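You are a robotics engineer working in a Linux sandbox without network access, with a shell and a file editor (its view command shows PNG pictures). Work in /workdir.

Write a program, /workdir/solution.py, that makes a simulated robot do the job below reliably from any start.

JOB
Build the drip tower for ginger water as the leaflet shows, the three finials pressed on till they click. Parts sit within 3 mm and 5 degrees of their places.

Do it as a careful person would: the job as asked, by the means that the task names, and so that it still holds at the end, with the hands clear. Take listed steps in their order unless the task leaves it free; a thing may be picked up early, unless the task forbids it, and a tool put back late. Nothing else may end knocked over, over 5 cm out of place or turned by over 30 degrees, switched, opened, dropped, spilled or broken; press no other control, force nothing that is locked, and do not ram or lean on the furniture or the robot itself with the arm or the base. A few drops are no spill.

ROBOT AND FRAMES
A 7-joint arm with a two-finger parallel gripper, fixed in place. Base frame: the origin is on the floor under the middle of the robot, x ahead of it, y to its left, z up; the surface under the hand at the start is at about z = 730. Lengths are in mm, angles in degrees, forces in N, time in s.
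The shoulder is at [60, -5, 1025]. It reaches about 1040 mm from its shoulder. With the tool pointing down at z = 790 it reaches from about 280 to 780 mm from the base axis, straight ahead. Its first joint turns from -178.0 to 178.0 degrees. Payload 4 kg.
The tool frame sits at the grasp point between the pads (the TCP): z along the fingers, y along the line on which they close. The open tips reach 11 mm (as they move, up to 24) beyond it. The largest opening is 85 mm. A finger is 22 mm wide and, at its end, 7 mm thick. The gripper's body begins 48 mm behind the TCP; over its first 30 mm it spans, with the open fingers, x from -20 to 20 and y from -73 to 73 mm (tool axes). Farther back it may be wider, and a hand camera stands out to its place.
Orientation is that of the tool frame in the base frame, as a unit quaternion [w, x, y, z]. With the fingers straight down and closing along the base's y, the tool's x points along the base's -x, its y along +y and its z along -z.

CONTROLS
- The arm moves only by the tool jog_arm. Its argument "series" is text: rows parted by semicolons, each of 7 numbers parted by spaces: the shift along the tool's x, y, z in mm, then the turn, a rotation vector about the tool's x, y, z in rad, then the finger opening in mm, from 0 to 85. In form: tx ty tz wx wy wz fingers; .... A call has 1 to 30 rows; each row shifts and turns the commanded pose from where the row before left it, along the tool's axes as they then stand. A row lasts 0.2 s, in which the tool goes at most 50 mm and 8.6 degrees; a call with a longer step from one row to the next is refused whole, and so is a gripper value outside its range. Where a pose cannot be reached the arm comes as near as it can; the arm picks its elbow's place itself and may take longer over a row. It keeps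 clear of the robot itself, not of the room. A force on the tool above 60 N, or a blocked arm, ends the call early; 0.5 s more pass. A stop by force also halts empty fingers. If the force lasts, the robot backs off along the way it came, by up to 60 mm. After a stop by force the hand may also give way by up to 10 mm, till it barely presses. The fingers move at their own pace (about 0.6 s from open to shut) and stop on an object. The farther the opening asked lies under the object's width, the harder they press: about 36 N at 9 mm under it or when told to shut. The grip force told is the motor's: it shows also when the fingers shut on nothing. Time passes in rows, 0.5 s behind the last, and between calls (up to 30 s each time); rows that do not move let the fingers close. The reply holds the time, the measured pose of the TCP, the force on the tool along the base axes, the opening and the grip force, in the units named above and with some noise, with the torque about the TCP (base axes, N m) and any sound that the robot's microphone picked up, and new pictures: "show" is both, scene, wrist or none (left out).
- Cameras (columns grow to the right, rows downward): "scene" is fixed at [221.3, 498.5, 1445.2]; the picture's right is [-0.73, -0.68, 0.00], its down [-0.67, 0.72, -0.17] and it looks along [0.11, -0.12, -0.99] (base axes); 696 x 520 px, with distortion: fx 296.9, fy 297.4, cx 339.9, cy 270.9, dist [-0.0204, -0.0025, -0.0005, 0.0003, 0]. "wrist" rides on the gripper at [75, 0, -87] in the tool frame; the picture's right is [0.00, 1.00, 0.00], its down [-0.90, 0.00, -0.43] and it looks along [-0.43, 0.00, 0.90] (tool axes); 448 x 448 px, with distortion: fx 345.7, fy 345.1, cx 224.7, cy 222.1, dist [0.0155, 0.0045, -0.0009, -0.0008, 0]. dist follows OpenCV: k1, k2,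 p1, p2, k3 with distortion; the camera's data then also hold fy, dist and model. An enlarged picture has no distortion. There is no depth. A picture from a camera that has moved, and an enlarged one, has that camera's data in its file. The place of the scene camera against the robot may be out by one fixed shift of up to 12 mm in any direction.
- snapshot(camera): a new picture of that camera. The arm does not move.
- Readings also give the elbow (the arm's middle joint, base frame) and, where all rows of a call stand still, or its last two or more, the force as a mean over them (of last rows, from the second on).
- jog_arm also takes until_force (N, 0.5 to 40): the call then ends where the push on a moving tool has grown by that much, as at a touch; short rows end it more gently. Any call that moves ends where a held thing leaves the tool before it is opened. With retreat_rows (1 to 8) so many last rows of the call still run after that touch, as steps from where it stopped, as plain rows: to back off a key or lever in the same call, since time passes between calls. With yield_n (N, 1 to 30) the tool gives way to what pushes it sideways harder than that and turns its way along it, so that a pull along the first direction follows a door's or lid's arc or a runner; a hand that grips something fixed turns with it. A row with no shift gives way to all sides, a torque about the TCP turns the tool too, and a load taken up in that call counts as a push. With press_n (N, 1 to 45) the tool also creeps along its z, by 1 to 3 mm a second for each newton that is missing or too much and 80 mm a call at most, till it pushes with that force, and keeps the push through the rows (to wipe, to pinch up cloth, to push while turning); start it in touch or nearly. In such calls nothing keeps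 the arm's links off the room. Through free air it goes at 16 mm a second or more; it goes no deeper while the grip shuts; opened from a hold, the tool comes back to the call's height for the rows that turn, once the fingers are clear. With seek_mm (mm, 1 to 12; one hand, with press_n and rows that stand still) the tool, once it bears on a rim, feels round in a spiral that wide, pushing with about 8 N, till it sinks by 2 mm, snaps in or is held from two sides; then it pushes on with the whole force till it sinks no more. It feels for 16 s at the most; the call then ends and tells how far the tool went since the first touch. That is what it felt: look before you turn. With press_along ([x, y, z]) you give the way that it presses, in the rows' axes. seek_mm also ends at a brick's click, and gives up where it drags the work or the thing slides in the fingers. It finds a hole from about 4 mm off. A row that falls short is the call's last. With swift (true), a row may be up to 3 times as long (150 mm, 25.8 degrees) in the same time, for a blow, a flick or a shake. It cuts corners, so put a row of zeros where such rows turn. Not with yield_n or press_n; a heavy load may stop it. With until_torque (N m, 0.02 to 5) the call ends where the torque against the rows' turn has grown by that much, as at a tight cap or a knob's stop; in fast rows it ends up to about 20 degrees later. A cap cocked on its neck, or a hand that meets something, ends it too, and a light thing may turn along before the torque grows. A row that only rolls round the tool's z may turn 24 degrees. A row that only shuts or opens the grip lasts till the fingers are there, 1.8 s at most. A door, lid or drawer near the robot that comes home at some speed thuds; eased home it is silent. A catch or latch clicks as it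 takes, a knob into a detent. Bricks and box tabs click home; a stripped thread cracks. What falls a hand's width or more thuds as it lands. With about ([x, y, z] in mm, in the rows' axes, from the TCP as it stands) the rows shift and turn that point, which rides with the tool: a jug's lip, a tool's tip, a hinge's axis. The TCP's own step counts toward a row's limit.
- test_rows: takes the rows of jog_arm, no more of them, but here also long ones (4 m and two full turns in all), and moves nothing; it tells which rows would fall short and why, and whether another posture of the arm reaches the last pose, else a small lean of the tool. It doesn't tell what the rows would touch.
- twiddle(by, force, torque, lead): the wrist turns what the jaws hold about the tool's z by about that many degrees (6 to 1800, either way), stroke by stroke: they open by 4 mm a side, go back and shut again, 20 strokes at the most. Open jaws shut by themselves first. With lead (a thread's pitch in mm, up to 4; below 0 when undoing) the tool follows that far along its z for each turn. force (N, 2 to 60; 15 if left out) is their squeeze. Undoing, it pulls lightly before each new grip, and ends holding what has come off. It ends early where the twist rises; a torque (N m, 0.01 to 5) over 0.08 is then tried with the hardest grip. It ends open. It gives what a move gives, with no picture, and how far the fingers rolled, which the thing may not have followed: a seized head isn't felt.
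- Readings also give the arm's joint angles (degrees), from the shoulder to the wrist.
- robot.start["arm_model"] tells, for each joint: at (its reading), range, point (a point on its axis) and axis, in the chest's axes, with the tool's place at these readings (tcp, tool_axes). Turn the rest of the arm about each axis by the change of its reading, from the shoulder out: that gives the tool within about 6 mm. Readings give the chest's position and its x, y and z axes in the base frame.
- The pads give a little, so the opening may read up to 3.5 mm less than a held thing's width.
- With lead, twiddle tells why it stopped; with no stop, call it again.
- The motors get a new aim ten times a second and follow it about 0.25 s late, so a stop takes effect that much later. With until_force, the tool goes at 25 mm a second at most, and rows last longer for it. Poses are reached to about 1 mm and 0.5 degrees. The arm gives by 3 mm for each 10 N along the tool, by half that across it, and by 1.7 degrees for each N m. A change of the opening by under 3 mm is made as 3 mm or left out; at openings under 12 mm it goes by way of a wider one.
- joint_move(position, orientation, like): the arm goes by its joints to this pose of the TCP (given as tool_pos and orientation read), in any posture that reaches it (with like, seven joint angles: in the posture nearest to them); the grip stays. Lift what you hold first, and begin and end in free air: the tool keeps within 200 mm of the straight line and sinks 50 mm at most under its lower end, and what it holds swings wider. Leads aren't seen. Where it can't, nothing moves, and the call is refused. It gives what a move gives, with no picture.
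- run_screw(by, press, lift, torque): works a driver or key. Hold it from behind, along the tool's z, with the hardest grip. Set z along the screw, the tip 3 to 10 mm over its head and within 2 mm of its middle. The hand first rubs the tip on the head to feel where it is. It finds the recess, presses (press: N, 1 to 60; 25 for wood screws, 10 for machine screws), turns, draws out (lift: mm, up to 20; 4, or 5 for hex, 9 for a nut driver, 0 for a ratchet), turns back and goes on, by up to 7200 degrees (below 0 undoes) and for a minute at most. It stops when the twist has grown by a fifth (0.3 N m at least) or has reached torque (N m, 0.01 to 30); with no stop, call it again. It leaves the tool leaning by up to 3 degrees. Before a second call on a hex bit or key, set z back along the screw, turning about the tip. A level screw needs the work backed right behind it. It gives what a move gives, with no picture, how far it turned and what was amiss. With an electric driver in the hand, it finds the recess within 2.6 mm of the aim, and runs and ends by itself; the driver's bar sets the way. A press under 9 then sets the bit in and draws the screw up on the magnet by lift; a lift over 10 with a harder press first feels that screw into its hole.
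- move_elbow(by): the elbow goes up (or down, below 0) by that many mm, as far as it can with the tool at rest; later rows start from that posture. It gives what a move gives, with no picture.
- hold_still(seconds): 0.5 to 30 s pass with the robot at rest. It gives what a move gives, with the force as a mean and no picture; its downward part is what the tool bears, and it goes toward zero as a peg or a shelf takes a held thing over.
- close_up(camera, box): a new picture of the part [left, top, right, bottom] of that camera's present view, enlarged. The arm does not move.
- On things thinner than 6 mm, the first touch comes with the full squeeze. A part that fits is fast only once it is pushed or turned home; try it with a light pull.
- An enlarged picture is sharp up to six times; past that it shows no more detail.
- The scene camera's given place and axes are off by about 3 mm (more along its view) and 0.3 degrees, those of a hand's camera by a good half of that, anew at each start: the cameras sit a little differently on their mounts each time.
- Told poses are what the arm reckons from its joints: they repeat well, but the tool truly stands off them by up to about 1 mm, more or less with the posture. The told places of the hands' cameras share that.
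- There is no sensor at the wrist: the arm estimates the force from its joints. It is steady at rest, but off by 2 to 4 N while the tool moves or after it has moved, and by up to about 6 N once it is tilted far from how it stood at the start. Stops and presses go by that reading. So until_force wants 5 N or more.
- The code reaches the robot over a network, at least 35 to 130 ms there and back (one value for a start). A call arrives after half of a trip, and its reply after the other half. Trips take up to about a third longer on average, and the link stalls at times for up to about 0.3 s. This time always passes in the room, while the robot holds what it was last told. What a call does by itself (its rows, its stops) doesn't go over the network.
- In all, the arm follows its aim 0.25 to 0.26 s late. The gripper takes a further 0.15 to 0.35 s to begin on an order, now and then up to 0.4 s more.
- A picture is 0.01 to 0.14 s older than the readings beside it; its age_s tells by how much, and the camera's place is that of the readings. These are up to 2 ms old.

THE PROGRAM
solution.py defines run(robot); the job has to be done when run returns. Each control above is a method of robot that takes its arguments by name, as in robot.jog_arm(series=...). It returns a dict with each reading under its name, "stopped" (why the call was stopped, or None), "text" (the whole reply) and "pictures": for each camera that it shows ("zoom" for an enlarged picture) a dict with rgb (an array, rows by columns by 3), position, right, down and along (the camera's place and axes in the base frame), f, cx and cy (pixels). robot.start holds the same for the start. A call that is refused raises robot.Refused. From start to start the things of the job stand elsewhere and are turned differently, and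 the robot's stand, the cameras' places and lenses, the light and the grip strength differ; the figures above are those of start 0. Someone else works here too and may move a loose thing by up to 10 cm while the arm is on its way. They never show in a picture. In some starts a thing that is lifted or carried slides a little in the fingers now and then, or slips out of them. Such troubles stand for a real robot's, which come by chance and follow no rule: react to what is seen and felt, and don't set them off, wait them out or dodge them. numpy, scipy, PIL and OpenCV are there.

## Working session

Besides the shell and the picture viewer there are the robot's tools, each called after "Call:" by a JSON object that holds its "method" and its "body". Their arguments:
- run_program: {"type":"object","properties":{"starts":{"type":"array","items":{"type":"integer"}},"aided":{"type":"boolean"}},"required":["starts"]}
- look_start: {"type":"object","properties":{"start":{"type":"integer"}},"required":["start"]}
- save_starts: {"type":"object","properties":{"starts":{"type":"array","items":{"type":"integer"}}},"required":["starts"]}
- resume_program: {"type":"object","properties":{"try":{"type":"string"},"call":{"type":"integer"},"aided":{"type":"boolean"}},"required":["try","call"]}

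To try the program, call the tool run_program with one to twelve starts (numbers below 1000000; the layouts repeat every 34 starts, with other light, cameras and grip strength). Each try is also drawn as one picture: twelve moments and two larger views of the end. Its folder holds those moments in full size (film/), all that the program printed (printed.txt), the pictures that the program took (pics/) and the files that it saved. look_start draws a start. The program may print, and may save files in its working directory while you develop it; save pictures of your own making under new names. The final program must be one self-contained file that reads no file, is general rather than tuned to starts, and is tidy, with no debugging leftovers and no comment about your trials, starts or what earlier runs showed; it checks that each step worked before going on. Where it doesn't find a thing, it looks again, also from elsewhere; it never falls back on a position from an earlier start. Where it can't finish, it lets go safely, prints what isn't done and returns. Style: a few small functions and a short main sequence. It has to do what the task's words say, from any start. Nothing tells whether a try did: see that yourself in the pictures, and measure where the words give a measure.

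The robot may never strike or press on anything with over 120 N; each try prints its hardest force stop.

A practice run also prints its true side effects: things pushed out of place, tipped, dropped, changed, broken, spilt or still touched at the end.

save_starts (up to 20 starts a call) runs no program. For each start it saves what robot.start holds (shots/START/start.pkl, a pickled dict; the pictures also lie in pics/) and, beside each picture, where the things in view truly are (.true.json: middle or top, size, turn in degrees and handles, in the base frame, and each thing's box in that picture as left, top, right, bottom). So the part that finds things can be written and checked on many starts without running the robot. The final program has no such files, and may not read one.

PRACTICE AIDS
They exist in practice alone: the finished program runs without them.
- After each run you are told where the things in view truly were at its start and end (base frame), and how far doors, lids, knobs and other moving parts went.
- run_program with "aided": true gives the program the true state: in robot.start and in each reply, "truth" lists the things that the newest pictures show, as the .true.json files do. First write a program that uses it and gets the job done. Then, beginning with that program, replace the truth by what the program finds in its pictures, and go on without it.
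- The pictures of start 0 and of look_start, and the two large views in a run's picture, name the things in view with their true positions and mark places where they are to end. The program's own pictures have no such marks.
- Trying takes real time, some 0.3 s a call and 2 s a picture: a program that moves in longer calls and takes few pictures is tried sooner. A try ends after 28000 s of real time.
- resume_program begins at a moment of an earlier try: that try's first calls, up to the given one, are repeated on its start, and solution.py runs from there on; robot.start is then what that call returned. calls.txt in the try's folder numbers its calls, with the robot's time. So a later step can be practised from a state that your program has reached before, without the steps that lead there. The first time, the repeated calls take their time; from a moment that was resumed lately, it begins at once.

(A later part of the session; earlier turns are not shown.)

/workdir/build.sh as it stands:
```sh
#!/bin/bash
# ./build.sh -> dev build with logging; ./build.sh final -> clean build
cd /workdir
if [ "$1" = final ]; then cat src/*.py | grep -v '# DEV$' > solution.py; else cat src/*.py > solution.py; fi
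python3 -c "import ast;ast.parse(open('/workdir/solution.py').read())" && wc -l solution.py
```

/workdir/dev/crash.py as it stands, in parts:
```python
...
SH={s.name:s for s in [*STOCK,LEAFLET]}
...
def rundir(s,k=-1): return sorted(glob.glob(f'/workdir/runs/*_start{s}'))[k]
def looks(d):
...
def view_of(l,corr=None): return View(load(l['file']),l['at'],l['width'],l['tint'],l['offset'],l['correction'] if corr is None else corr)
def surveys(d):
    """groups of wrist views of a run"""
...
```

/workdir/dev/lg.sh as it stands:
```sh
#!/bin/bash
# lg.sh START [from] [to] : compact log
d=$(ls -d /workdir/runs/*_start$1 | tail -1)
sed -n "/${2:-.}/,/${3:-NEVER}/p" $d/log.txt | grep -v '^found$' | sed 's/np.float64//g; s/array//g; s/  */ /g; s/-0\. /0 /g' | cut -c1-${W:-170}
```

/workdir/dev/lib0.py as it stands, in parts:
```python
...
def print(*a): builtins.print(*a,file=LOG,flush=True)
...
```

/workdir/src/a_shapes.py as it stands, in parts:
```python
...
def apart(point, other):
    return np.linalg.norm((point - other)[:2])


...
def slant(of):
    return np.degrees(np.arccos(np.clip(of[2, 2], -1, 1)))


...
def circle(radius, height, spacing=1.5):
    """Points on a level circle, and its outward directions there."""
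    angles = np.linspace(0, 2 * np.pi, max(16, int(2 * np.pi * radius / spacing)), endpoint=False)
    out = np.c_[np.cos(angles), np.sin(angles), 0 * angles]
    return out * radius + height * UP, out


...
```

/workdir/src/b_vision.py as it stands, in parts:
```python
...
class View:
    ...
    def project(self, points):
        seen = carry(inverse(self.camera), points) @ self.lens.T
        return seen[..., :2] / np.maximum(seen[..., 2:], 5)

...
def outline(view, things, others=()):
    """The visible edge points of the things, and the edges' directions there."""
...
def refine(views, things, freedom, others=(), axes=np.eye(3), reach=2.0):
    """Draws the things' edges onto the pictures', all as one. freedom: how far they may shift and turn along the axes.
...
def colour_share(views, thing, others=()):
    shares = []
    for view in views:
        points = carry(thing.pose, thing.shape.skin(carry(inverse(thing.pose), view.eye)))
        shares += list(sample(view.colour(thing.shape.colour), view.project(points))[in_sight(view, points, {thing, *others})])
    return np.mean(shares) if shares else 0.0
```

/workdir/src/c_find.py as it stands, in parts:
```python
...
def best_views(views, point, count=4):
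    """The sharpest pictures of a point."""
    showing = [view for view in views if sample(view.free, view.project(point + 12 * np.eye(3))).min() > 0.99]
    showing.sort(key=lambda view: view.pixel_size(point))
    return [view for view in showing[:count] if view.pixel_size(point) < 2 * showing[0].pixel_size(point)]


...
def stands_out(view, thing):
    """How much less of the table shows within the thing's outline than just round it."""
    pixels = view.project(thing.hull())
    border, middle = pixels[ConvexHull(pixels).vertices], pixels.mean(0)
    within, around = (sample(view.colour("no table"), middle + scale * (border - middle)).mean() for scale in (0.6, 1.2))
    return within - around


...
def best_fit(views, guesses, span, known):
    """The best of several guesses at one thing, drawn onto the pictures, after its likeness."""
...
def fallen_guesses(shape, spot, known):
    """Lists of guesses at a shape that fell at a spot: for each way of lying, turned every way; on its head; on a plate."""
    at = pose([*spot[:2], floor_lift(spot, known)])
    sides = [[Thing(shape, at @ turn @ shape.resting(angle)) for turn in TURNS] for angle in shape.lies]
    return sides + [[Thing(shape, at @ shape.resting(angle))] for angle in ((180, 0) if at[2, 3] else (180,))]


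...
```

View /workdir/v/a.png

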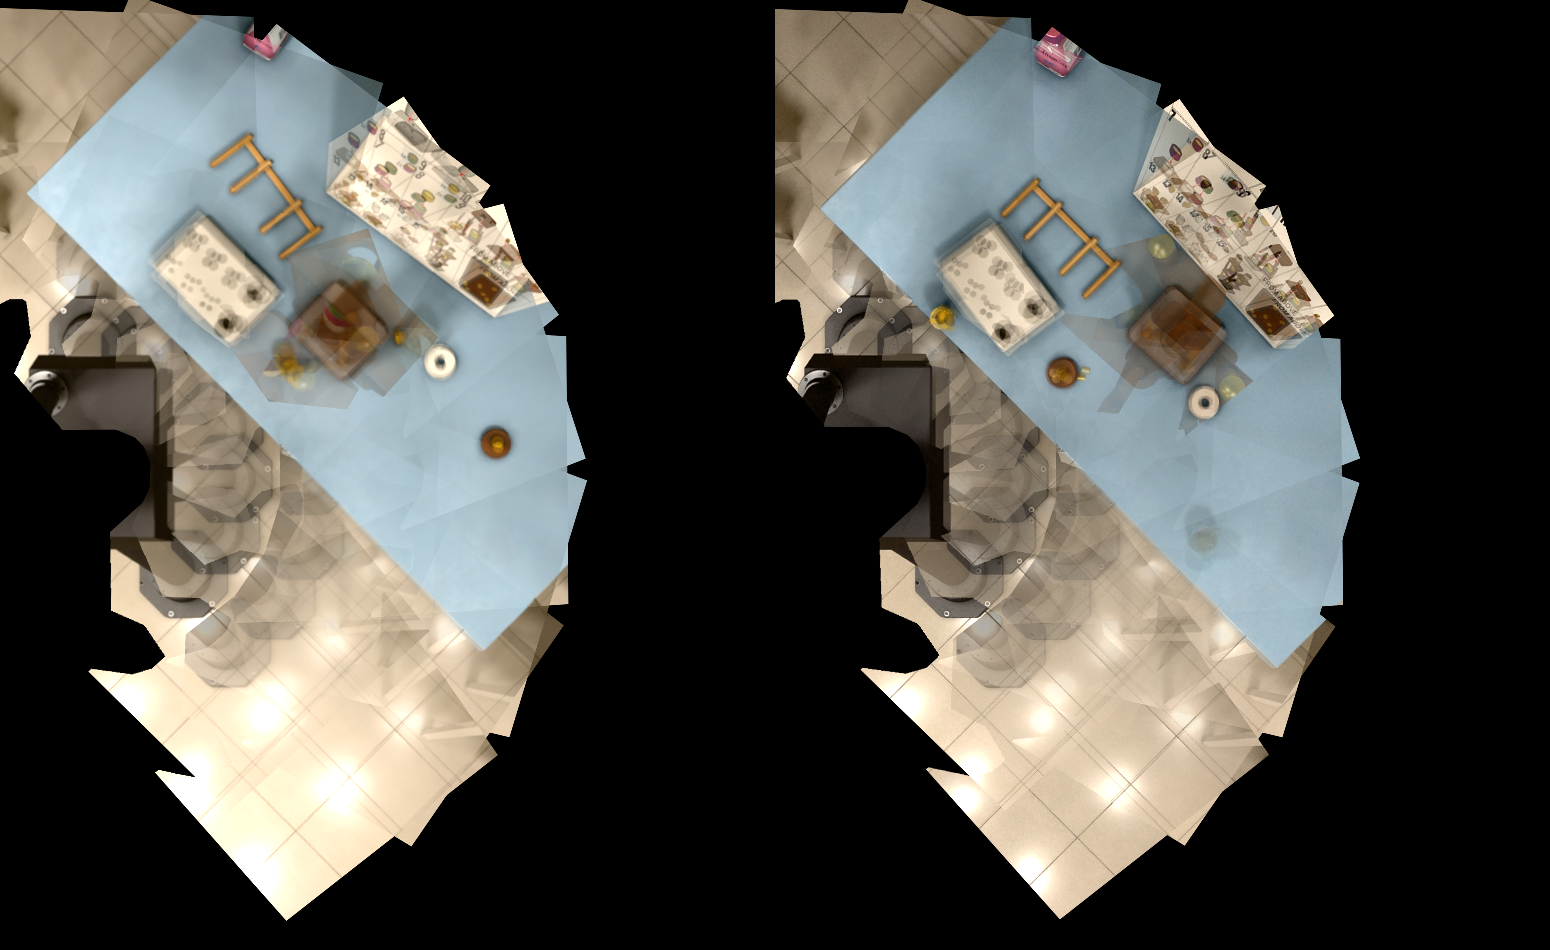

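```bash
cd /workdir/dev && cat > t41.py <<'EOF'
import sys
from crash import *
rows=[]
for a in sys.argv[1:]:
    s,k,x,y=map(int,a.split(',')); p=(x,y,740.)
    d=rundir(s); V=surveys(d)[k]()
    B=best_views(V,np.array(p),6); ims=[]
    for v in B:
        u=v.project(np.array(p)).astype(int)
        im=cv2.getRectSubPix(v.rgb,(150,150),tuple(map(float,u)))
        ims.append(cv2.resize(np.uint8(np.clip(im*1.3,0,255)),(300,300),interpolation=cv2.INTER_CUBIC))
    while len(ims)<6: ims.append(ims[0]*0)
    rows.append(np.hstack(ims))
cv2.imwrite('../v/a.png',np.vstack(rows)[...,::-1])
EOF
python3 t41.py 37,-1,650,274 37,-4,650,274 54,-1,470,204 54,-6,470,204;  W=220 ./lg.sh 37 "DROPPED finial" | grep -E "identify|TROUBLE|found|==" ;  W=220 ./lg.sh 54 "DROPPED finial" | grep -E "identify|TROUBLE|found|==|pick"
```

```text
TROUBLE the finial slipped out of the fingers 1415.4 [ 608.5 142.9 1002.7]
found ring 0.59 [728. 224. 730.]| finial 0.54 [650. 97. 730.]|
 identify finial [649.6 97.3 741. ] finial 0.59 [649. 97. 741.] t0| finial 0.35 [647. 97. 741.] t180| finial 0.31 [654. 98. 741.] t132| finial 0.27 [645. 96. 741.] t90|
 identify tank [728.6 222.7 767. ] tank 0.27 [722. 221. 759.] t88| finial 0.22 [728. 223. 741.] t0| tank 0.21 [727. 220. 763.] t42| tank 0.21 [728. 223. 768.] t0|
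 identify tank [725.7 228.6 767. ] tank 0.27 [724. 224. 764.] t37| tank 0.25 [724. 224. 758.] t91| tank 0.22 [725. 215. 767.] t180| tank 0.21 [728. 223. 768.] t0|
 identify finial [646.5 273.4 741. ] tank 0.19 [628. 288. 760.] t90| finial 0.14 [646. 271. 741.] t0| tank 0.14 [641. 286. 765.] t43| tank 0.12 [649. 270. 767.] t0|
 identify tank [654. 201.6 764. ] tank 0.09 [641. 219. 767.] t0| tank 0.06 [636. 212. 759.] t90| tank 0.04 [648. 206. 765.] t42| tank 0.03 [641. 210. 767.] t180|
 identify finial [650. 676. 740.6] tank 0.21 [670. 666. 759.] t89| tank 0.16 [656. 659. 764.] t44| tank 0.16 [665. 669. 767.] t0| tank 0.14 [671. 671. 767.] t180|
 identify finial [304. 300. 774.6] tank 0.68 [307. 315. 792.] t94| tank 0.33 [299. 311. 797.] t43| tank 0.30 [313. 297. 767.] t0| finial 0.26 [303. 304. 775.] t0|
 identify finial [558. 336. 993.6] finial 0.06 [558. 322. 994.] t0| finial 0.05 [557. 318. 994.] t180| finial 0.04 [564. 317. 994.] t130| finial 0.03 [555. 320. 994.] t90|
== finial 1755.1
== finial 1810.8
TROUBLE no finial is to be seen 1810.8 [ 458. 291. 1078.8]
 identify tank [728.4 222.6 768. ] tank 0.27 [722. 220. 759.] t88| finial 0.24 [728. 223. 741.] t0| tank 0.23 [725. 213. 767.] t180| tank 0.22 [729. 220. 763.] t40|
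 identify tank [722.6 239.6 768. ] tank 0.27 [722. 222. 763.] t35| finial 0.24 [728. 223. 741.] t0| tank 0.23 [722. 229. 767.] t180| tank 0.19 [723. 223. 758.] t89|
 identify finial [646.3 273.5 741. ] tank 0.18 [625. 285. 760.] t90| finial 0.15 [646. 272. 741.] t0| tank 0.14 [641. 286. 765.] t43| tank 0.12 [650. 270. 767.] t0|
 identify tank [307.5 315.2 791.5] tank 0.35 [309. 318. 792.] t92| finial 0.32 [304. 303. 775.] t0| tank 0.20 [303. 305. 801.] t0| tank 0.18 [302. 308. 767.] t0|
 identify tank [396. 412. 764.] tank 0.08 [379. 424. 767.] t0| tank 0.05 [409. 391. 757.] t91| tank 0.04 [415. 425. 765.] t41| tank 0.01 [379. 428. 767.] t180|
 identify tank [694. 272. 764.] tank 0.30 [687. 274. 759.] t90| tank 0.24 [695. 276. 765.] t41| tank 0.21 [690. 272. 767.] t180| tank 0.18 [687. 268. 767.] t0|
 identify tank [382. 844. 764.] tank 0.11 [391. 861. 767.] t180| tank 0.10 [365. 836. 764.] t44| tank 0.08 [378. 859. 759.] t91| tank 0.08 [382. 857. 767.] t0|
 identify tank [398. 880. 764.] tank 0.10 [392. 866. 767.] t0| tank 0.08 [390. 865. 767.] t180| tank 0.08 [382. 859. 764.] t37| tank 0.07 [380. 864. 759.] t89|
TROUBLE the finial shifted between the fingers 2108.9 [309.7 317.6 795.6]
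 identify tank [727.9 224. 768. ] tank 0.25 [724. 221. 758.] t87| tank 0.24 [720. 230. 767.] t180| finial 0.24 [728. 223. 741.] t0| tank 0.23 [725. 220. 763.] t40|
 identify finial [646.3 272.4 741. ] tank 0.20 [629. 291. 759.] t90| tank 0.15 [631. 273. 764.] t44| finial 0.13 [646. 271. 741.] t0| tank 0.12 [650. 271. 767.] t0|
 identify tank [733. 198.8 768. ] tank 0.30 [728. 222. 767.] t180| tank 0.27 [726. 219. 758.] t90| tank 0.23 [721. 218. 762.] t38| tank 0.21 [726. 218. 768.] t0|
 identify finial [310.4 311.9 775. ] tank 0.56 [309. 317. 791.] t92| tank 0.33 [304. 315. 798.] t41| tank 0.24 [309. 299. 801.] t0| tank 0.23 [303. 309. 767.] t0|
 identify finial [356. 360. 774.6] finial 0.23 [356. 357. 775.] t0| finial 0.10 [356. 361. 775.] t88| finial 0.09 [364. 352. 776.] t132| finial 0.07 [352. 360. 775.] t180|
 identify finial [550. 290. 993.6] finial 0.30 [558. 317. 994.] t180| finial 0.10 [563. 310. 994.] t131| finial 0.04 [569. 300. 994.] t0| finial 0.04 [539. 289. 993.] t87|
 identify finial [476. 488. 740.6] finial 0.22 [478. 490. 740.] t89| finial 0.15 [477. 492. 740.] t131| finial 0.10 [479. 488. 741.] t0| finial 0.00 [479. 506. 741.] t180|
 identify finial [438. 538. 740.6] finial 0.19 [433. 551. 740.] t84| finial 0.10 [449. 524. 741.] t129| finial 0.07 [446. 521. 741.] t180| finial 0.07 [451. 526. 741.] t0|
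TROUBLE no finial is to be seen 2378.6 [ 329.3 382.9 1010.9]
 identify tank [728.6 223.5 768. ] finial 0.25 [728. 223. 741.] t0| tank 0.25 [722. 221. 759.] t87| tank 0.25 [723. 225. 762.] t40| tank 0.23 [720. 230. 767.] t180|
 identify tank [728.6 223.5 768. ] tank 0.27 [723. 221. 758.] t88| finial 0.23 [727. 223. 741.] t0| tank 0.23 [725. 220. 762.] t41| tank 0.23 [720. 230. 767.] t180|
 identify finial [647.1 272.4 741. ] tank 0.19 [629. 290. 760.] t90| tank 0.15 [641. 287. 765.] t43| finial 0.15 [646. 272. 741.] t0| tank 0.11 [653. 267. 767.] t0|
 identify tank [309. 317.1 790.9] tank 0.35 [309. 318. 792.] t91| tank 0.21 [302. 308. 767.] t0| tank 0.17 [303. 303. 801.] t0| tank 0.15 [297. 311. 797.] t40|
 identify finial [342. 668. 740.6] tank 0.29 [363. 658. 760.] t88| tank 0.13 [355. 647. 763.] t42| tank 0.12 [327. 680. 767.] t0| finial 0.11 [344. 667. 741.] t89|
 identify finial [400. 508. 740.6] tank 0.20 [380. 514. 759.] t90| tank 0.16 [396. 525. 767.] t0| tank 0.13 [411. 497. 764.] t42| finial 0.10 [376. 496. 740.] t87|
 identify finial [422. 558. 740.6] tank 0.29 [425. 577. 758.] t89| finial 0.17 [433. 551. 740.] t84| tank 0.16 [434. 568. 767.] t0| finial 0.10 [430. 548. 741.] t130|
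 identify tank [542. 650. 764.] tank 0.10 [555. 629. 764.] t42| tank 0.10 [542. 635. 758.] t94| tank 0.10 [531. 651. 767.] t0| tank 0.07 [561. 663. 767.] t180|
 identify tank [418. 870. 764.] tank 0.10 [413. 886. 763.] t41| tank 0.09 [397. 873. 767.] t180| tank 0.09 [430. 850. 759.] t89| tank 0.09 [402. 875. 767.] t0|
 identify tank [418. 846. 764.] tank 0.10 [431. 832. 767.] t0| tank 0.09 [423. 827. 758.] t94| tank 0.09 [398. 845. 764.] t43| tank 0.03 [426. 826. 767.] t180|
TROUBLE no finial is to be seen 2717.0 [360.1 709.1 976.3]
TROUBLE the finial slipped out of the fingers 1164.2 [ 678.1 125.2 1051.9]
 identify tank [ 707.7 -135.6 767. ] tank 0.64 [ 707. -137. 767.] t0| finial 0.02 [ 697. -122. 741.] t0|
 identify finial [666. 122. 740.6] finial 0.10 [656. 103. 742.] t131| finial 0.04 [655. 112. 741.] t0| finial 0.03 [687. 143. 741.] t88| finial 0.02 [685. 142. 741.] t180|
 identify finial [304. 282. 774.6] finial 0.32 [308. 282. 775.] t0| finial 0.14 [311. 282. 774.] t89| finial 0.10 [311. 285. 775.] t180| finial 0.09 [319. 281. 776.] t131|
pick finial [501.2 269.4 741. ] tilt 16 lean 16 [ 1.3 0. 31.2]
== finial 1363.8
pick finial [307.6 281.9 775. ] tilt 0 lean 0 [0 0. 30.8]
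TROUBLE the fingers did not close on the finial 1380.9 [311.6 298.2 795.4]
 identify tank [ 707.8 -135.6 767. ] tank 0.64 [ 707. -136. 767.] t0| finial 0.02 [ 706. -137. 741.] t0|
 identify finial [312.6 298.7 775. ] finial 0.33 [308. 284. 775.] t0| finial 0.13 [312. 283. 774.] t91| finial 0.10 [310. 285. 775.] t130| finial 0.08 [315. 292. 775.] t180|
pick finial [307.6 283.6 775. ] tilt 0 lean 0 [0 0. 30.8]
TROUBLE the fingers did not close on the finial 1506.2 [304.7 290.6 795.3]
 identify tank [ 707.7 -135.6 767. ] tank 0.63 [ 707. -136. 767.] t0| finial 0.02 [ 706. -137. 741.] t0|
 identify finial [304.1 292. 775. ] finial 0.14 [311. 283. 774.] t89| finial 0.13 [319. 282. 775.] t0| finial 0.10 [311. 285. 775.] t180| finial 0.10 [320. 281. 776.] t132|
 identify finial [366. 326. 774.6] finial 0.22 [367. 330. 775.] t0| finial 0.06 [372. 333. 774.] t89| finial 0.06 [380. 326. 775.] t131| finial 0.05 [370. 336. 775.] t180|
 identify finial [340. 374. 774.6] finial 0.12 [329. 377. 775.] t0| finial 0.04 [330. 373. 777.] t130| finial 0.04 [329. 377. 775.] t88| finial 0.04 [324. 369. 775.] t180|
 identify finial [288. 406. 774.6] finial 0.13 [299. 417. 775.] t0| finial 0.06 [300. 414. 776.] t131| finial 0.05 [298. 417. 774.] t88| finial 0.05 [297. 414. 775.] t180|
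 identify finial [578. 24. 740.6] finial 0.01 [584. 23. 741.] t0| finial 0.01 [576. 21. 741.] t180| finial 0.00 [576. 19. 741.] t90| finial 0.00 [566. 14. 742.] t131|
 identify finial [368. 578. 740.6] finial 0.11 [363. 584. 739.] t87| finial 0.11 [373. 574. 741.] t131| finial 0.09 [367. 581. 741.] t180| finial 0.08 [366. 584. 741.] t0|
 identify finial [524. 418. 740.6] finial 0.20 [525. 422. 739.] t88| finial 0.13 [527. 418. 741.] t180| finial 0.11 [529. 422. 741.] t0| finial 0.10 [524. 423. 741.] t130|
pick finial [874.3 212.4 741. ] tilt 24 lean 24 [ 2.2 0. 31.7]
== finial 1806.0
TROUBLE no finial is to be seen 1806.0 [ 585. 278.6 1079.2]
 identify tank [ 707.7 -135.7 767. ] tank 0.64 [ 707. -136. 767.] t0| finial 0.02 [ 706. -137. 741.] t0|
 identify finial [466. 66. 740.6] finial 0.11 [450. 88. 742.] t131| finial 0.01 [458. 82. 741.] t0| finial 0.01 [462. 88. 741.] t90| finial 0.01 [461. 89. 741.] t180|
 identify finial [310. 524. 740.6] finial 0.15 [308. 529. 740.] t87| finial 0.12 [310. 523. 741.] t180| finial 0.09 [308. 528. 741.] t0| finial 0.08 [310. 527. 741.] t131|
 identify finial [326. 538. 740.6] finial 0.13 [308. 529. 741.] t87| finial 0.12 [310. 525. 741.] t0| finial 0.10 [309. 523. 741.] t180| finial 0.07 [310. 527. 741.] t131|
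TROUBLE no finial is to be seen 1963.1 [ 241.7 367.8 1010.4]
found lid 0.59 [440. 161. 730.]|
 identify tank [ 707.7 -136. 767. ] tank 0.63 [ 707. -136. 767.] t0| finial 0.02 [ 697. -122. 741.] t0|
 identify finial [444. 126. 740.6] finial 0.01 [445. 111. 741.] t0| finial 0.01 [456. 146. 741.] t131| finial 0.00 [451. 144. 740.] t90| finial 0.00 [448. 146. 741.] t180|
 identify finial [350. 562. 740.6] finial 0.13 [341. 562. 740.] t88| finial 0.03 [363. 553. 741.] t0| finial 0.00 [361. 551. 741.] t180| finial 0.00 [365. 551. 742.] t130|
 identify finial [356. 478. 740.6] finial 0.07 [355. 483. 741.] t88| finial 0.06 [356. 477. 741.] t180| finial 0.05 [355. 481. 741.] t0| finial 0.05 [356. 481. 741.] t130|
TROUBLE no finial is to be seen 2120.1 [ 256.2 317. 1010.9]
found lid 0.67 [424. 203. 730.]|
 identify tank [ 707.6 -135.8 767. ] tank 0.64 [ 707. -136. 767.] t0| finial 0.02 [ 705. -136. 741.] t0|
 identify finial [462. 194. 740.6] finial 0.11 [480. 214. 741.] t131| finial 0.10 [440. 197. 740.] t89| finial 0.04 [445. 209. 741.] t180| finial 0.03 [447. 197. 741.] t0|
 identify finial [508. 396. 740.6] finial 0.09 [497. 377. 740.] t88| finial 0.07 [493. 387. 741.] t0| finial 0.01 [497. 417. 741.] t180| finial 0.00 [495. 418. 741.] t129|
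 identify finial [476. 364. 740.6] finial 0.12 [472. 364. 741.] t0| finial 0.10 [470. 362. 741.] t180| finial 0.10 [478. 358. 741.] t87| finial 0.08 [473. 363. 741.] t132|
TROUBLE no finial is to be seen 2272.1 [ 333.2 239.4 1010.9]
```

View /workdir/v/a.png

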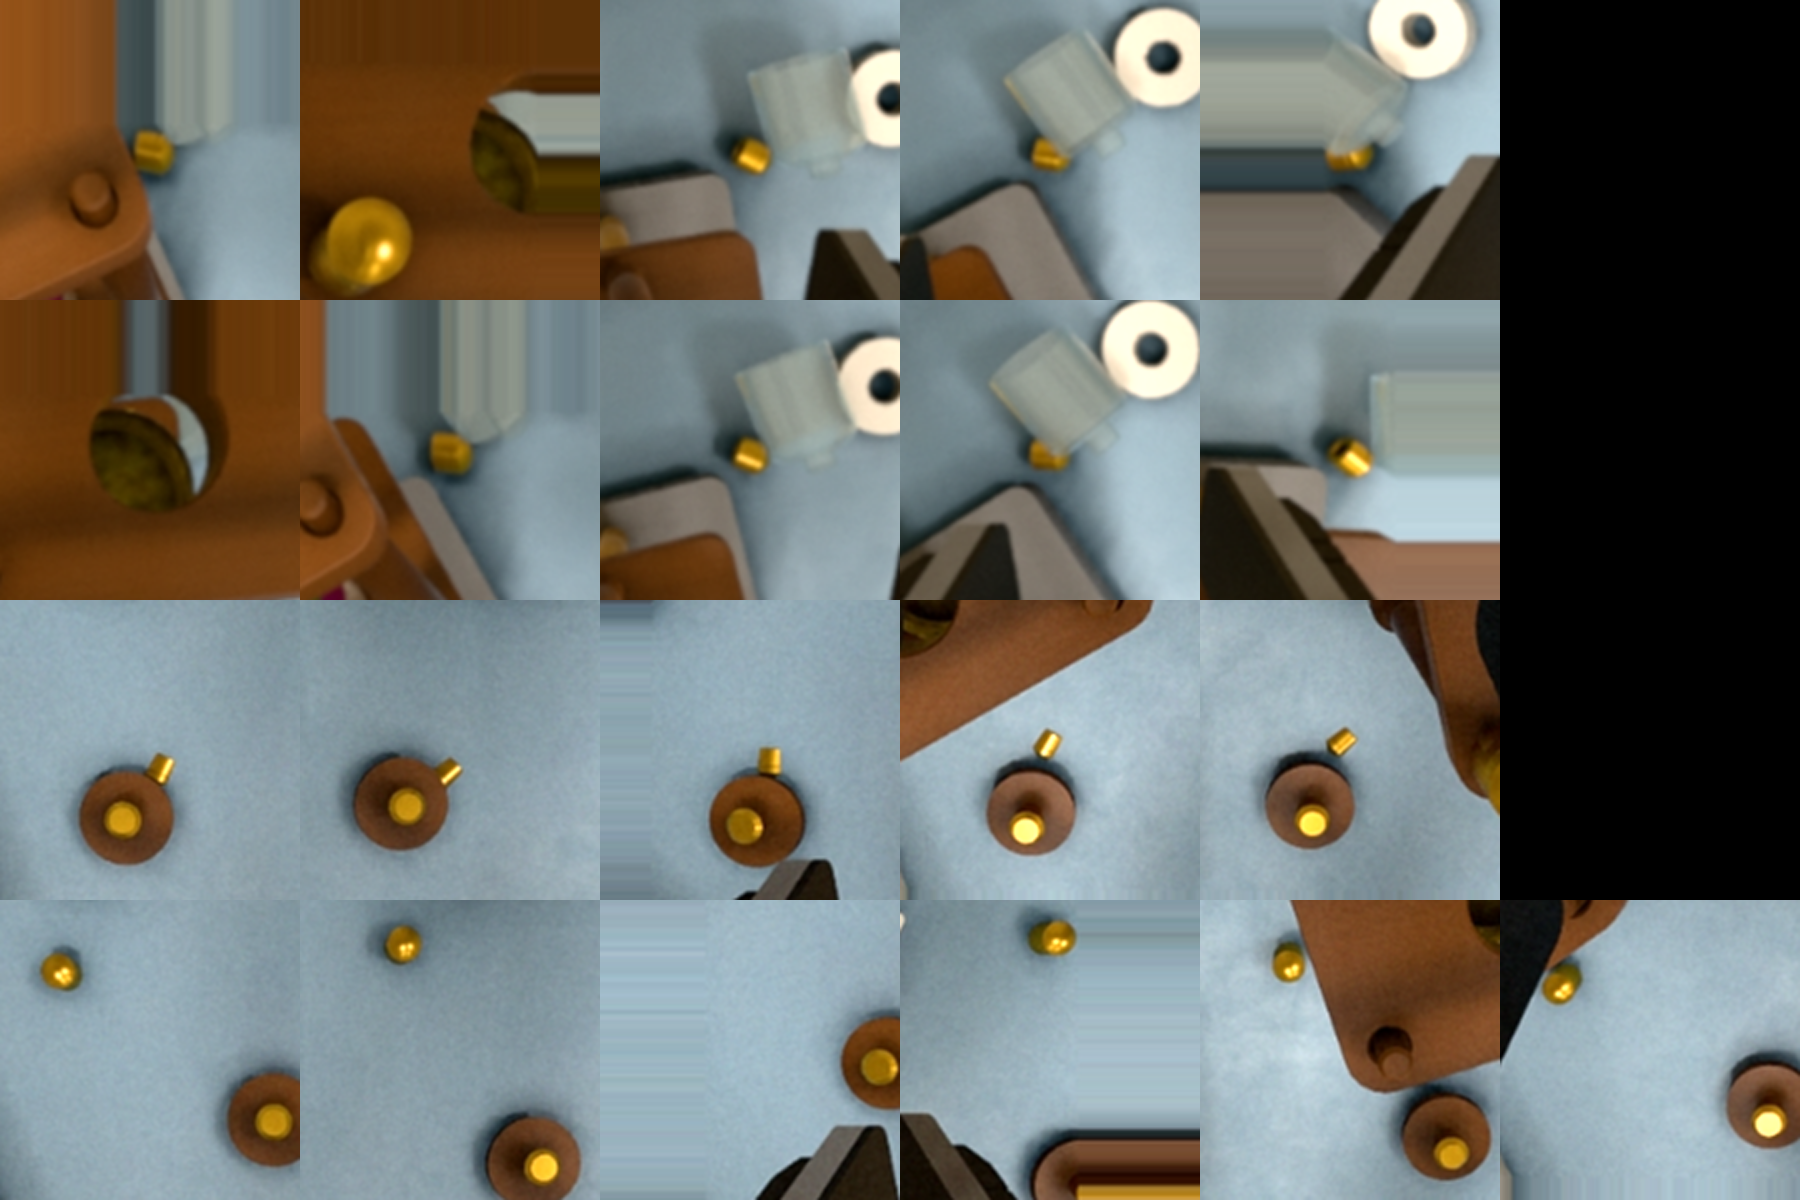

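```bash
cd /workdir/runs && for d in $(ls -d 0[2-3]*); do if [ -f $d/log.txt ] && ! grep -q INJECT $d/log.txt; then n=$(grep -c "slipped out" $d/log.txt); last=$(tail -1 $d/printed.txt | cut -c1-40); echo "$d | $last | $(grep -B0 'slipped out' $d/log.txt | sed 's/TROUBLE the //; s/ slipped out of the fingers//; s/  */ /g' | tr '\n' ';')"; fi; done
```

```text
020_start5 | TypeError: cannot unpack non-iterable No | 
021_start5 | The drip tower is built. | 
022_start5 | [ 605.3  319.  1028.3] [ 0.7  0.4 26.3]  | 
023_start0 | The drip tower is built. | valve 1481.5 [121.6 630.4 808.1];--;valve 1565.6 [119.8 630.5 888.7];--;valve 1912.4 [ 72.6 644. 855.2];--;lid 2122.8 [723.8 231.6 977.8];
023_start16 | The drip tower is built. | 
023_start17 | Not in place: ginger basket, cumin baske | 
024_start1 |  | 
024_start17 |  | 
024_start18 | Not done: cumin basket not in place, lem | 
024_start19 | Not done: lid not in place | 
024_start20 | The drip tower is built. | 
024_start22 |  | 
024_start26 | Not done: pale post not in place, deck n | 
024_start33 |  | 
024_start8 | Not done: carafe not in place, pale post | 
024_start9 |  | 
025_start1 | Not done: deck not in place, finial not  | 
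025_start17 | Not done: finial not in place, finial no | 
025_start18 | Not done: a finial did not click | 
025_start26 | Not done: valve not in place, tank not i | 
025_start8 | Not done: pale post not in place, deck n | pale post 197.6 [ 394.8 435.4 1043. ];
025_start9 | The drip tower is built. | 
026_start1 | The drip tower is built. | 
026_start17 | Not done: the finial and the 5 parts aft | 
026_start18 | The drip tower is built. | 
026_start26 | The drip tower is built. | 
026_start33 | The drip tower is built. | 
026_start8 | Not done: the tank and the 1 parts after | 
027_start17 | The drip tower is built. | 
027_start2 | The drip tower is built. | 
027_start26 | The drip tower is built. | 
027_start3 | The drip tower is built. | 
027_start4 | Not done: the tank and the 1 parts after | ginger basket 500.1 [536.9 -28.9 930.4];
027_start8 | The drip tower is built. | finial 815.0 [745.6 344.2 936.2];
028_start10 | Not done: the filter disc and the 13 par | 
028_start11 | The drip tower is built. | 
028_start12 | The drip tower is built. | 
028_start4 | Not done: the finial and the 3 parts aft | finial 742.0 [704.3 -54.2 838. ];
028_start6 | The drip tower is built. | 
028_start7 | Not done: the finial and the 3 parts aft | finial 817.4 [694.6 -3.7 861.7];--;finial 2384.3 [750.6 80.3 793.4];
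029_start4 |  | 
030_start4 |  | 
031_start4 | Trouble: the tank slipped out of the fin | tank 1121.4 [750.1 -7.7 798.5];
032_start4 | <run_path>.Trouble: the finial slipped o | 
033_start10 | The drip tower is built. | 
033_start13 | The drip tower is built. | 
033_start14 | The drip tower is built. | 
033_start15 | The drip tower is built. | 
033_start21 | The drip tower is built. | valve 894.2 [411.6 69.6 974.3];
033_start23 | The drip tower is built. | 
034_start24 | The drip tower is built. | valve 960.5 [ 357.9 -159.8 888.1];--;lid 1138.9 [ 483.6 -435.2 963.2];
034_start25 | The drip tower is built. | 
034_start27 | Not done: still to be set are: finial, v | finial 842.7 [ 574.8 -432.8 937.4];
034_start28 | The drip tower is built. | 
034_start29 | Not done: still to be set are: ginger ba | ginger basket 483.7 [713.2 19.4 965.2];
034_start30 | The drip tower is built. | 
```

```bash
cd /workdir/runs && nproc && free -g | head -2 && grep -h "identify" 03[3-6]*/log.txt | python3 -c "
import sys,re,collections
D=collections.defaultdict(list)
for l in sys.stdin:
    m=re.search(r'\] (.+?) (\d\.\d\d) \[(.+?)\] t(\d+)\|',l)
    if m:
        n,s,p,t=m.groups(); p=[float(x) for x in p.split()]; t=int(t)
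        kind='up' if t<15 else 'head' if t>165 else 'side'
        D[n,kind].append((float(s),p[2]))
for k in sorted(D):
    v=sorted(D[k]); print(k,len(v),' '.join('%.2f%s'%(s,'@%d'%z if z>770 else '') for s,z in v if s>0.24)[:330])
"
```

```text
2
               total        used        free      shared  buff/cache   available
Mem:               3           0           3           0           0           3
('carafe', 'side') 2 0.64 0.88
('carafe', 'up') 2 
('cumin basket', 'up') 19 0.66 0.67 0.67 0.67 0.71 0.71 0.71 0.72 0.73 0.73 0.73 0.73 0.74 0.74 0.74 0.74 0.74 0.74 0.78
('dark post', 'head') 1 0.48@802
('dark post', 'side') 3 0.64 0.66
('dark post', 'up') 26 0.53@814 0.53@814 0.58@814 0.59@814 0.59@814 0.59@814 0.60@814 0.61@814 0.62@814 0.64@814 0.65@814 0.65@814 0.66@814 0.66@814 0.68@814 0.68@814 0.69@814 0.69@814 0.69@814 0.71@814 0.71@814 0.72@814 0.73@814 0.73@814 0.73@814 0.74@814
('filter disc', 'up') 2 0.71 0.79
('finial', 'head') 1 0.30@994
('finial', 'side') 39 0.25 0.26 0.26 0.59 0.60 0.63 0.63 0.63 0.63 0.67 0.67 0.67 0.67 0.67
('finial', 'up') 115 0.25 0.32@775 0.33@775 0.34@775 0.40 0.56 0.59 0.63 0.63 0.63 0.64 0.64 0.64 0.65 0.66 0.66 0.72 0.72 0.72 0.72 0.72 0.72 0.73 0.73 0.73 0.73 0.74 0.74 0.74 0.74 0.74 0.75 0.75 0.75 0.75 0.75 0.75 0.76 0.76 0.77 0.77 0.77 0.77 0.77 0.77 0.77@994 0.78 0.78 0.78 0.79 0.79 0.79 0.79 0.79 0.79 0.79 0.80 0.80 0.80 0.80 0.80 0.80 0.80
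('funnel', 'head') 1 
('funnel', 'side') 29 0.65 0.68 0.69 0.72 0.73 0.73 0.73 0.73 0.73 0.74
('funnel', 'up') 2 0.67
('ginger basket', 'side') 2 0.69
('lemon peel basket', 'up') 4 0.65 0.66 0.69 0.71
('lid', 'up') 10 0.52 0.59 0.63 0.64 0.64 0.64 0.65 0.65 0.65 0.65
('pale post', 'side') 2 0.69 0.78
('pale post', 'up') 7 0.55@812 0.56@811 0.61@812 0.62@812 0.63@812 0.65@812 0.68@812
('ring', 'up') 5 0.42 0.43 0.43 0.44 0.44
('tank', 'head') 6 0.30 0.37
('tank', 'side') 37 0.25 0.25 0.26 0.26 0.26 0.26 0.27 0.27 0.27 0.27 0.27 0.27 0.28 0.29 0.29 0.30 0.35 0.35 0.35 0.35@792 0.35@792 0.56@791 0.60 0.61 0.63 0.68@792
('tank', 'up') 49 0.49 0.49 0.50 0.50 0.50 0.51 0.51 0.51 0.54 0.56 0.56 0.57 0.57 0.57 0.58 0.59 0.60 0.61 0.61 0.63 0.63 0.63 0.63 0.63 0.64 0.64 0.64 0.64 0.64 0.65 0.66 0.66 0.66 0.67 0.68 0.69 0.69 0.70 0.71 0.73
('valve', 'side') 21 0.56 0.57 0.60 0.60 0.61 0.61 0.62 0.62
('valve', 'up') 2 0.60
```

```bash
cd /workdir/dev && cat t11.py; cat > t43.py <<'EOF'
import sys
from crash import *
s=sys.argv[1]; d=rundir(s); L=looks(d)
x,y=map(float,sys.argv[2].split(','))
sel=[l for l in L if l['tag']=='identify' and apart(l['extra'].middle,np.array([x,y,0]))<float(sys.argv[3])]
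print(len(sel),[l['time'] for l in sel])
ims=[cv2.resize(np.uint8(np.clip(view_of(l).rgb*1.2,0,255)),(300,300)) for l in sel[:18]]
while len(ims)%6: ims.append(ims[0]*0)
cv2.imwrite('../v/a.png',np.vstack([np.hstack(ims[i:i+6]) for i in range(0,len(ims),6)])[...,::-1])
EOF
python3 t43.py 37 660,272 45
```

```text
from crash import *
# t11.py START tag name [t0 t1]: overlays
L=looks(rundir(sys.argv[1])); t0,t1=float(sys.argv[2]),float(sys.argv[3]); ims=[]
from PIL import ImageDraw
S=int(sys.argv[4]) if len(sys.argv)>4 else 400
for l in L:
    if t0<=l['time']<=t1:
        v=view_of(l); v.rgb=255*(v.rgb/255)**0.7; v.free0=v.free
        ex=l['extra'] if isinstance(l['extra'],list) else [l['extra']]
        if l['tag'] in('base','hold'): ex=[e.moved(l['at']) for e in ex]
        im=Image.fromarray(v.rgb.clip(0,255).astype('u1')).resize((S,S),Image.LANCZOS); D=ImageDraw.Draw(im); k=S/v.rgb.shape[1]
        for x,y in (v.project(outline(v,ex)[0])+.5)*k-.5: D.rectangle([x,y,x+1,y+1],fill=(0,255,0))
        D.text((3,3),'%s %.0f'%(l['tag'],l['time']),fill='red'); ims.append(im)
hcat(ims,'../v/a.png',1640)
15 [1596.5, 1596.5, 1596.5, 1969.1, 1969.1, 1969.1, 2043.7, 2043.7, 2043.7, 2239.6, 2239.6, 2239.6, 2539.6, 2539.6, 2539.6]
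```

View /workdir/v/a.png

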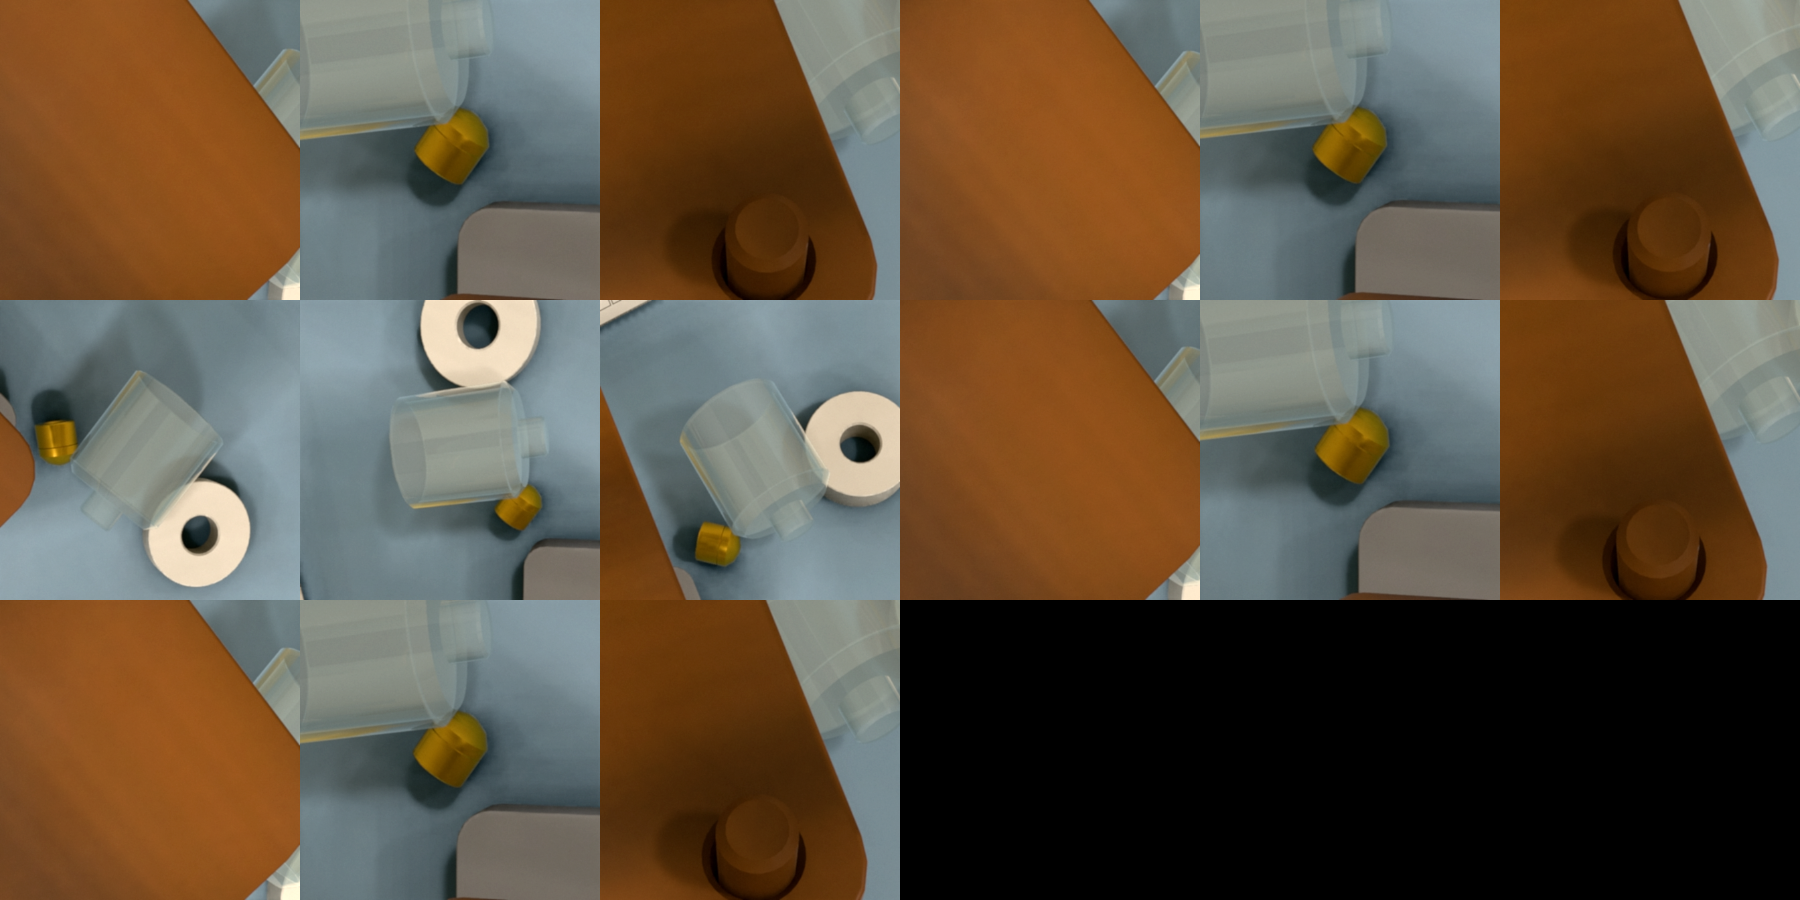

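```bash
cd /workdir && ./build.sh && cd dev && cat data.py | head -40; cat > t44.py <<'EOF'
import sys,time
from crash import *
s=sys.argv[1]; d=rundir(s); L=looks(d); t=float(sys.argv[2]); shape=SH[sys.argv[3]]
sel=[l for l in L if l['tag']=='identify' and abs(l['time']-t)<0.2]
V=[view_of(l) for l in sel]; known=sel[0]['tower']+sel[0]['loose']; g=sel[0]['extra']
ims=[]
for guesses in fallen_guesses(shape,g.middle,known):
    t0=time.time(); sc,th=best_fit(V,guesses,20,known)
    print('%.2f'%sc,th.middle,'t%.0f'%slant(th.pose),'edge',[round(refine([v],[th],[0.3,0.3,.01,.01,.01,.01],known,reach=1)[1],2) for v in V],'out',[round(float(stands_out(v,th)),2) for v in V],'col %.2f'%colour_share(V,th,known),'%.1fs'%(time.time()-t0))
    for v in V:
        im=cv2.resize(np.uint8(np.clip(v.rgb*1.2,0,255)),(400,400)); k=400/v.rgb.shape[1]
        for x,y in (v.project(outline(v,[th],known)[0])+.5)*k-.5: cv2.circle(im,(int(x),int(y)),1,(255,0,0),-1)
        ims.append(im)
n=len(V)
cv2.imwrite('../v/a.png',np.vstack([np.hstack(ims[i:i+n]) for i in range(0,len(ims),n)])[...,::-1])
EOF
python3 t44.py 37 2043.7 tank
```

```text
1600 solution.py
import sys,pickle,glob,time
sys.path.insert(0,'/workdir/dev')
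for f in sorted(glob.glob('/workdir/src/*.py')): exec(compile(open(f).read(),f,'exec'))
from PIL import Image
from util import hcat
def toolpose(t,q): return pose(t,Rotation.from_quat([*q[1:],q[0]]).as_matrix())
def dataset(s,corr=np.eye(4),run='011'):
    I=pickle.load(open(f'/workdir/runs/{run}_start{s}/idx.pkl','rb'));T=pickle.load(open(f'/workdir/runs/{run}_start{s}/truth.pkl','rb'))
    tint=table_tint([i[1] for i in I if i[0]=='survey'])
    V=[]; off=np.median([p["position"]-carry(toolpose(t,q),CAMERA) for _,p,t,q,w in I],0)
    for tag,p,t,q,w in I:
        v=View(p,toolpose(t,q),w,tint,off,corr); v.tag=tag; v.tool=toolpose(t,q); V.append(v)
    return V,T
def draw(v,things,k=1,others=(),crop=None,size=None):
    im=cv2.resize((v.rgb*(0.5+0.5*v.free[...,None])).clip(0,255).astype('u1'),None,fx=k,fy=k,interpolation=cv2.INTER_CUBIC)
    for t in things:
        P,_=outline(v,[t],others)
        for x,y in (v.project(P)+.5)*k-.5: 
            if 0<=x<im.shape[1]-1 and 0<=y<im.shape[0]-1: im[int(y+.5),int(x+.5)]=(255,0,0) if t.shape.colour not in('magenta','wood') else (0,255,0)
    im=Image.fromarray(im)
    if crop:
        c=v.project(things[0].middle)*k; h=crop/v.pixel_size(things[0].middle)*k; im=im.crop([int(a) for a in (c[0]-h,c[1]-h,c[0]+h,c[1]+h)])
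    if size: im=im.resize((size,size),Image.LANCZOS)
    return im
0.24 [694.8 276.5 765.3] t41 edge [np.float64(0.2), np.float64(0.18), np.float64(0.27)] out [0.67, 0.64, 0.49] col 0.98 2.6s
0.30 [687.3 274.2 759.4] t90 edge [np.float64(0.34), np.float64(0.38), np.float64(0.29)] out [0.29, 0.54, 0.32] col 0.99 2.5s
0.21 [689.9 272.1 767. ] t180 edge [np.float64(0.18), np.float64(0.22), np.float64(0.18)] out [0.54, 0.54, 0.56] col 0.99 0.4s
```

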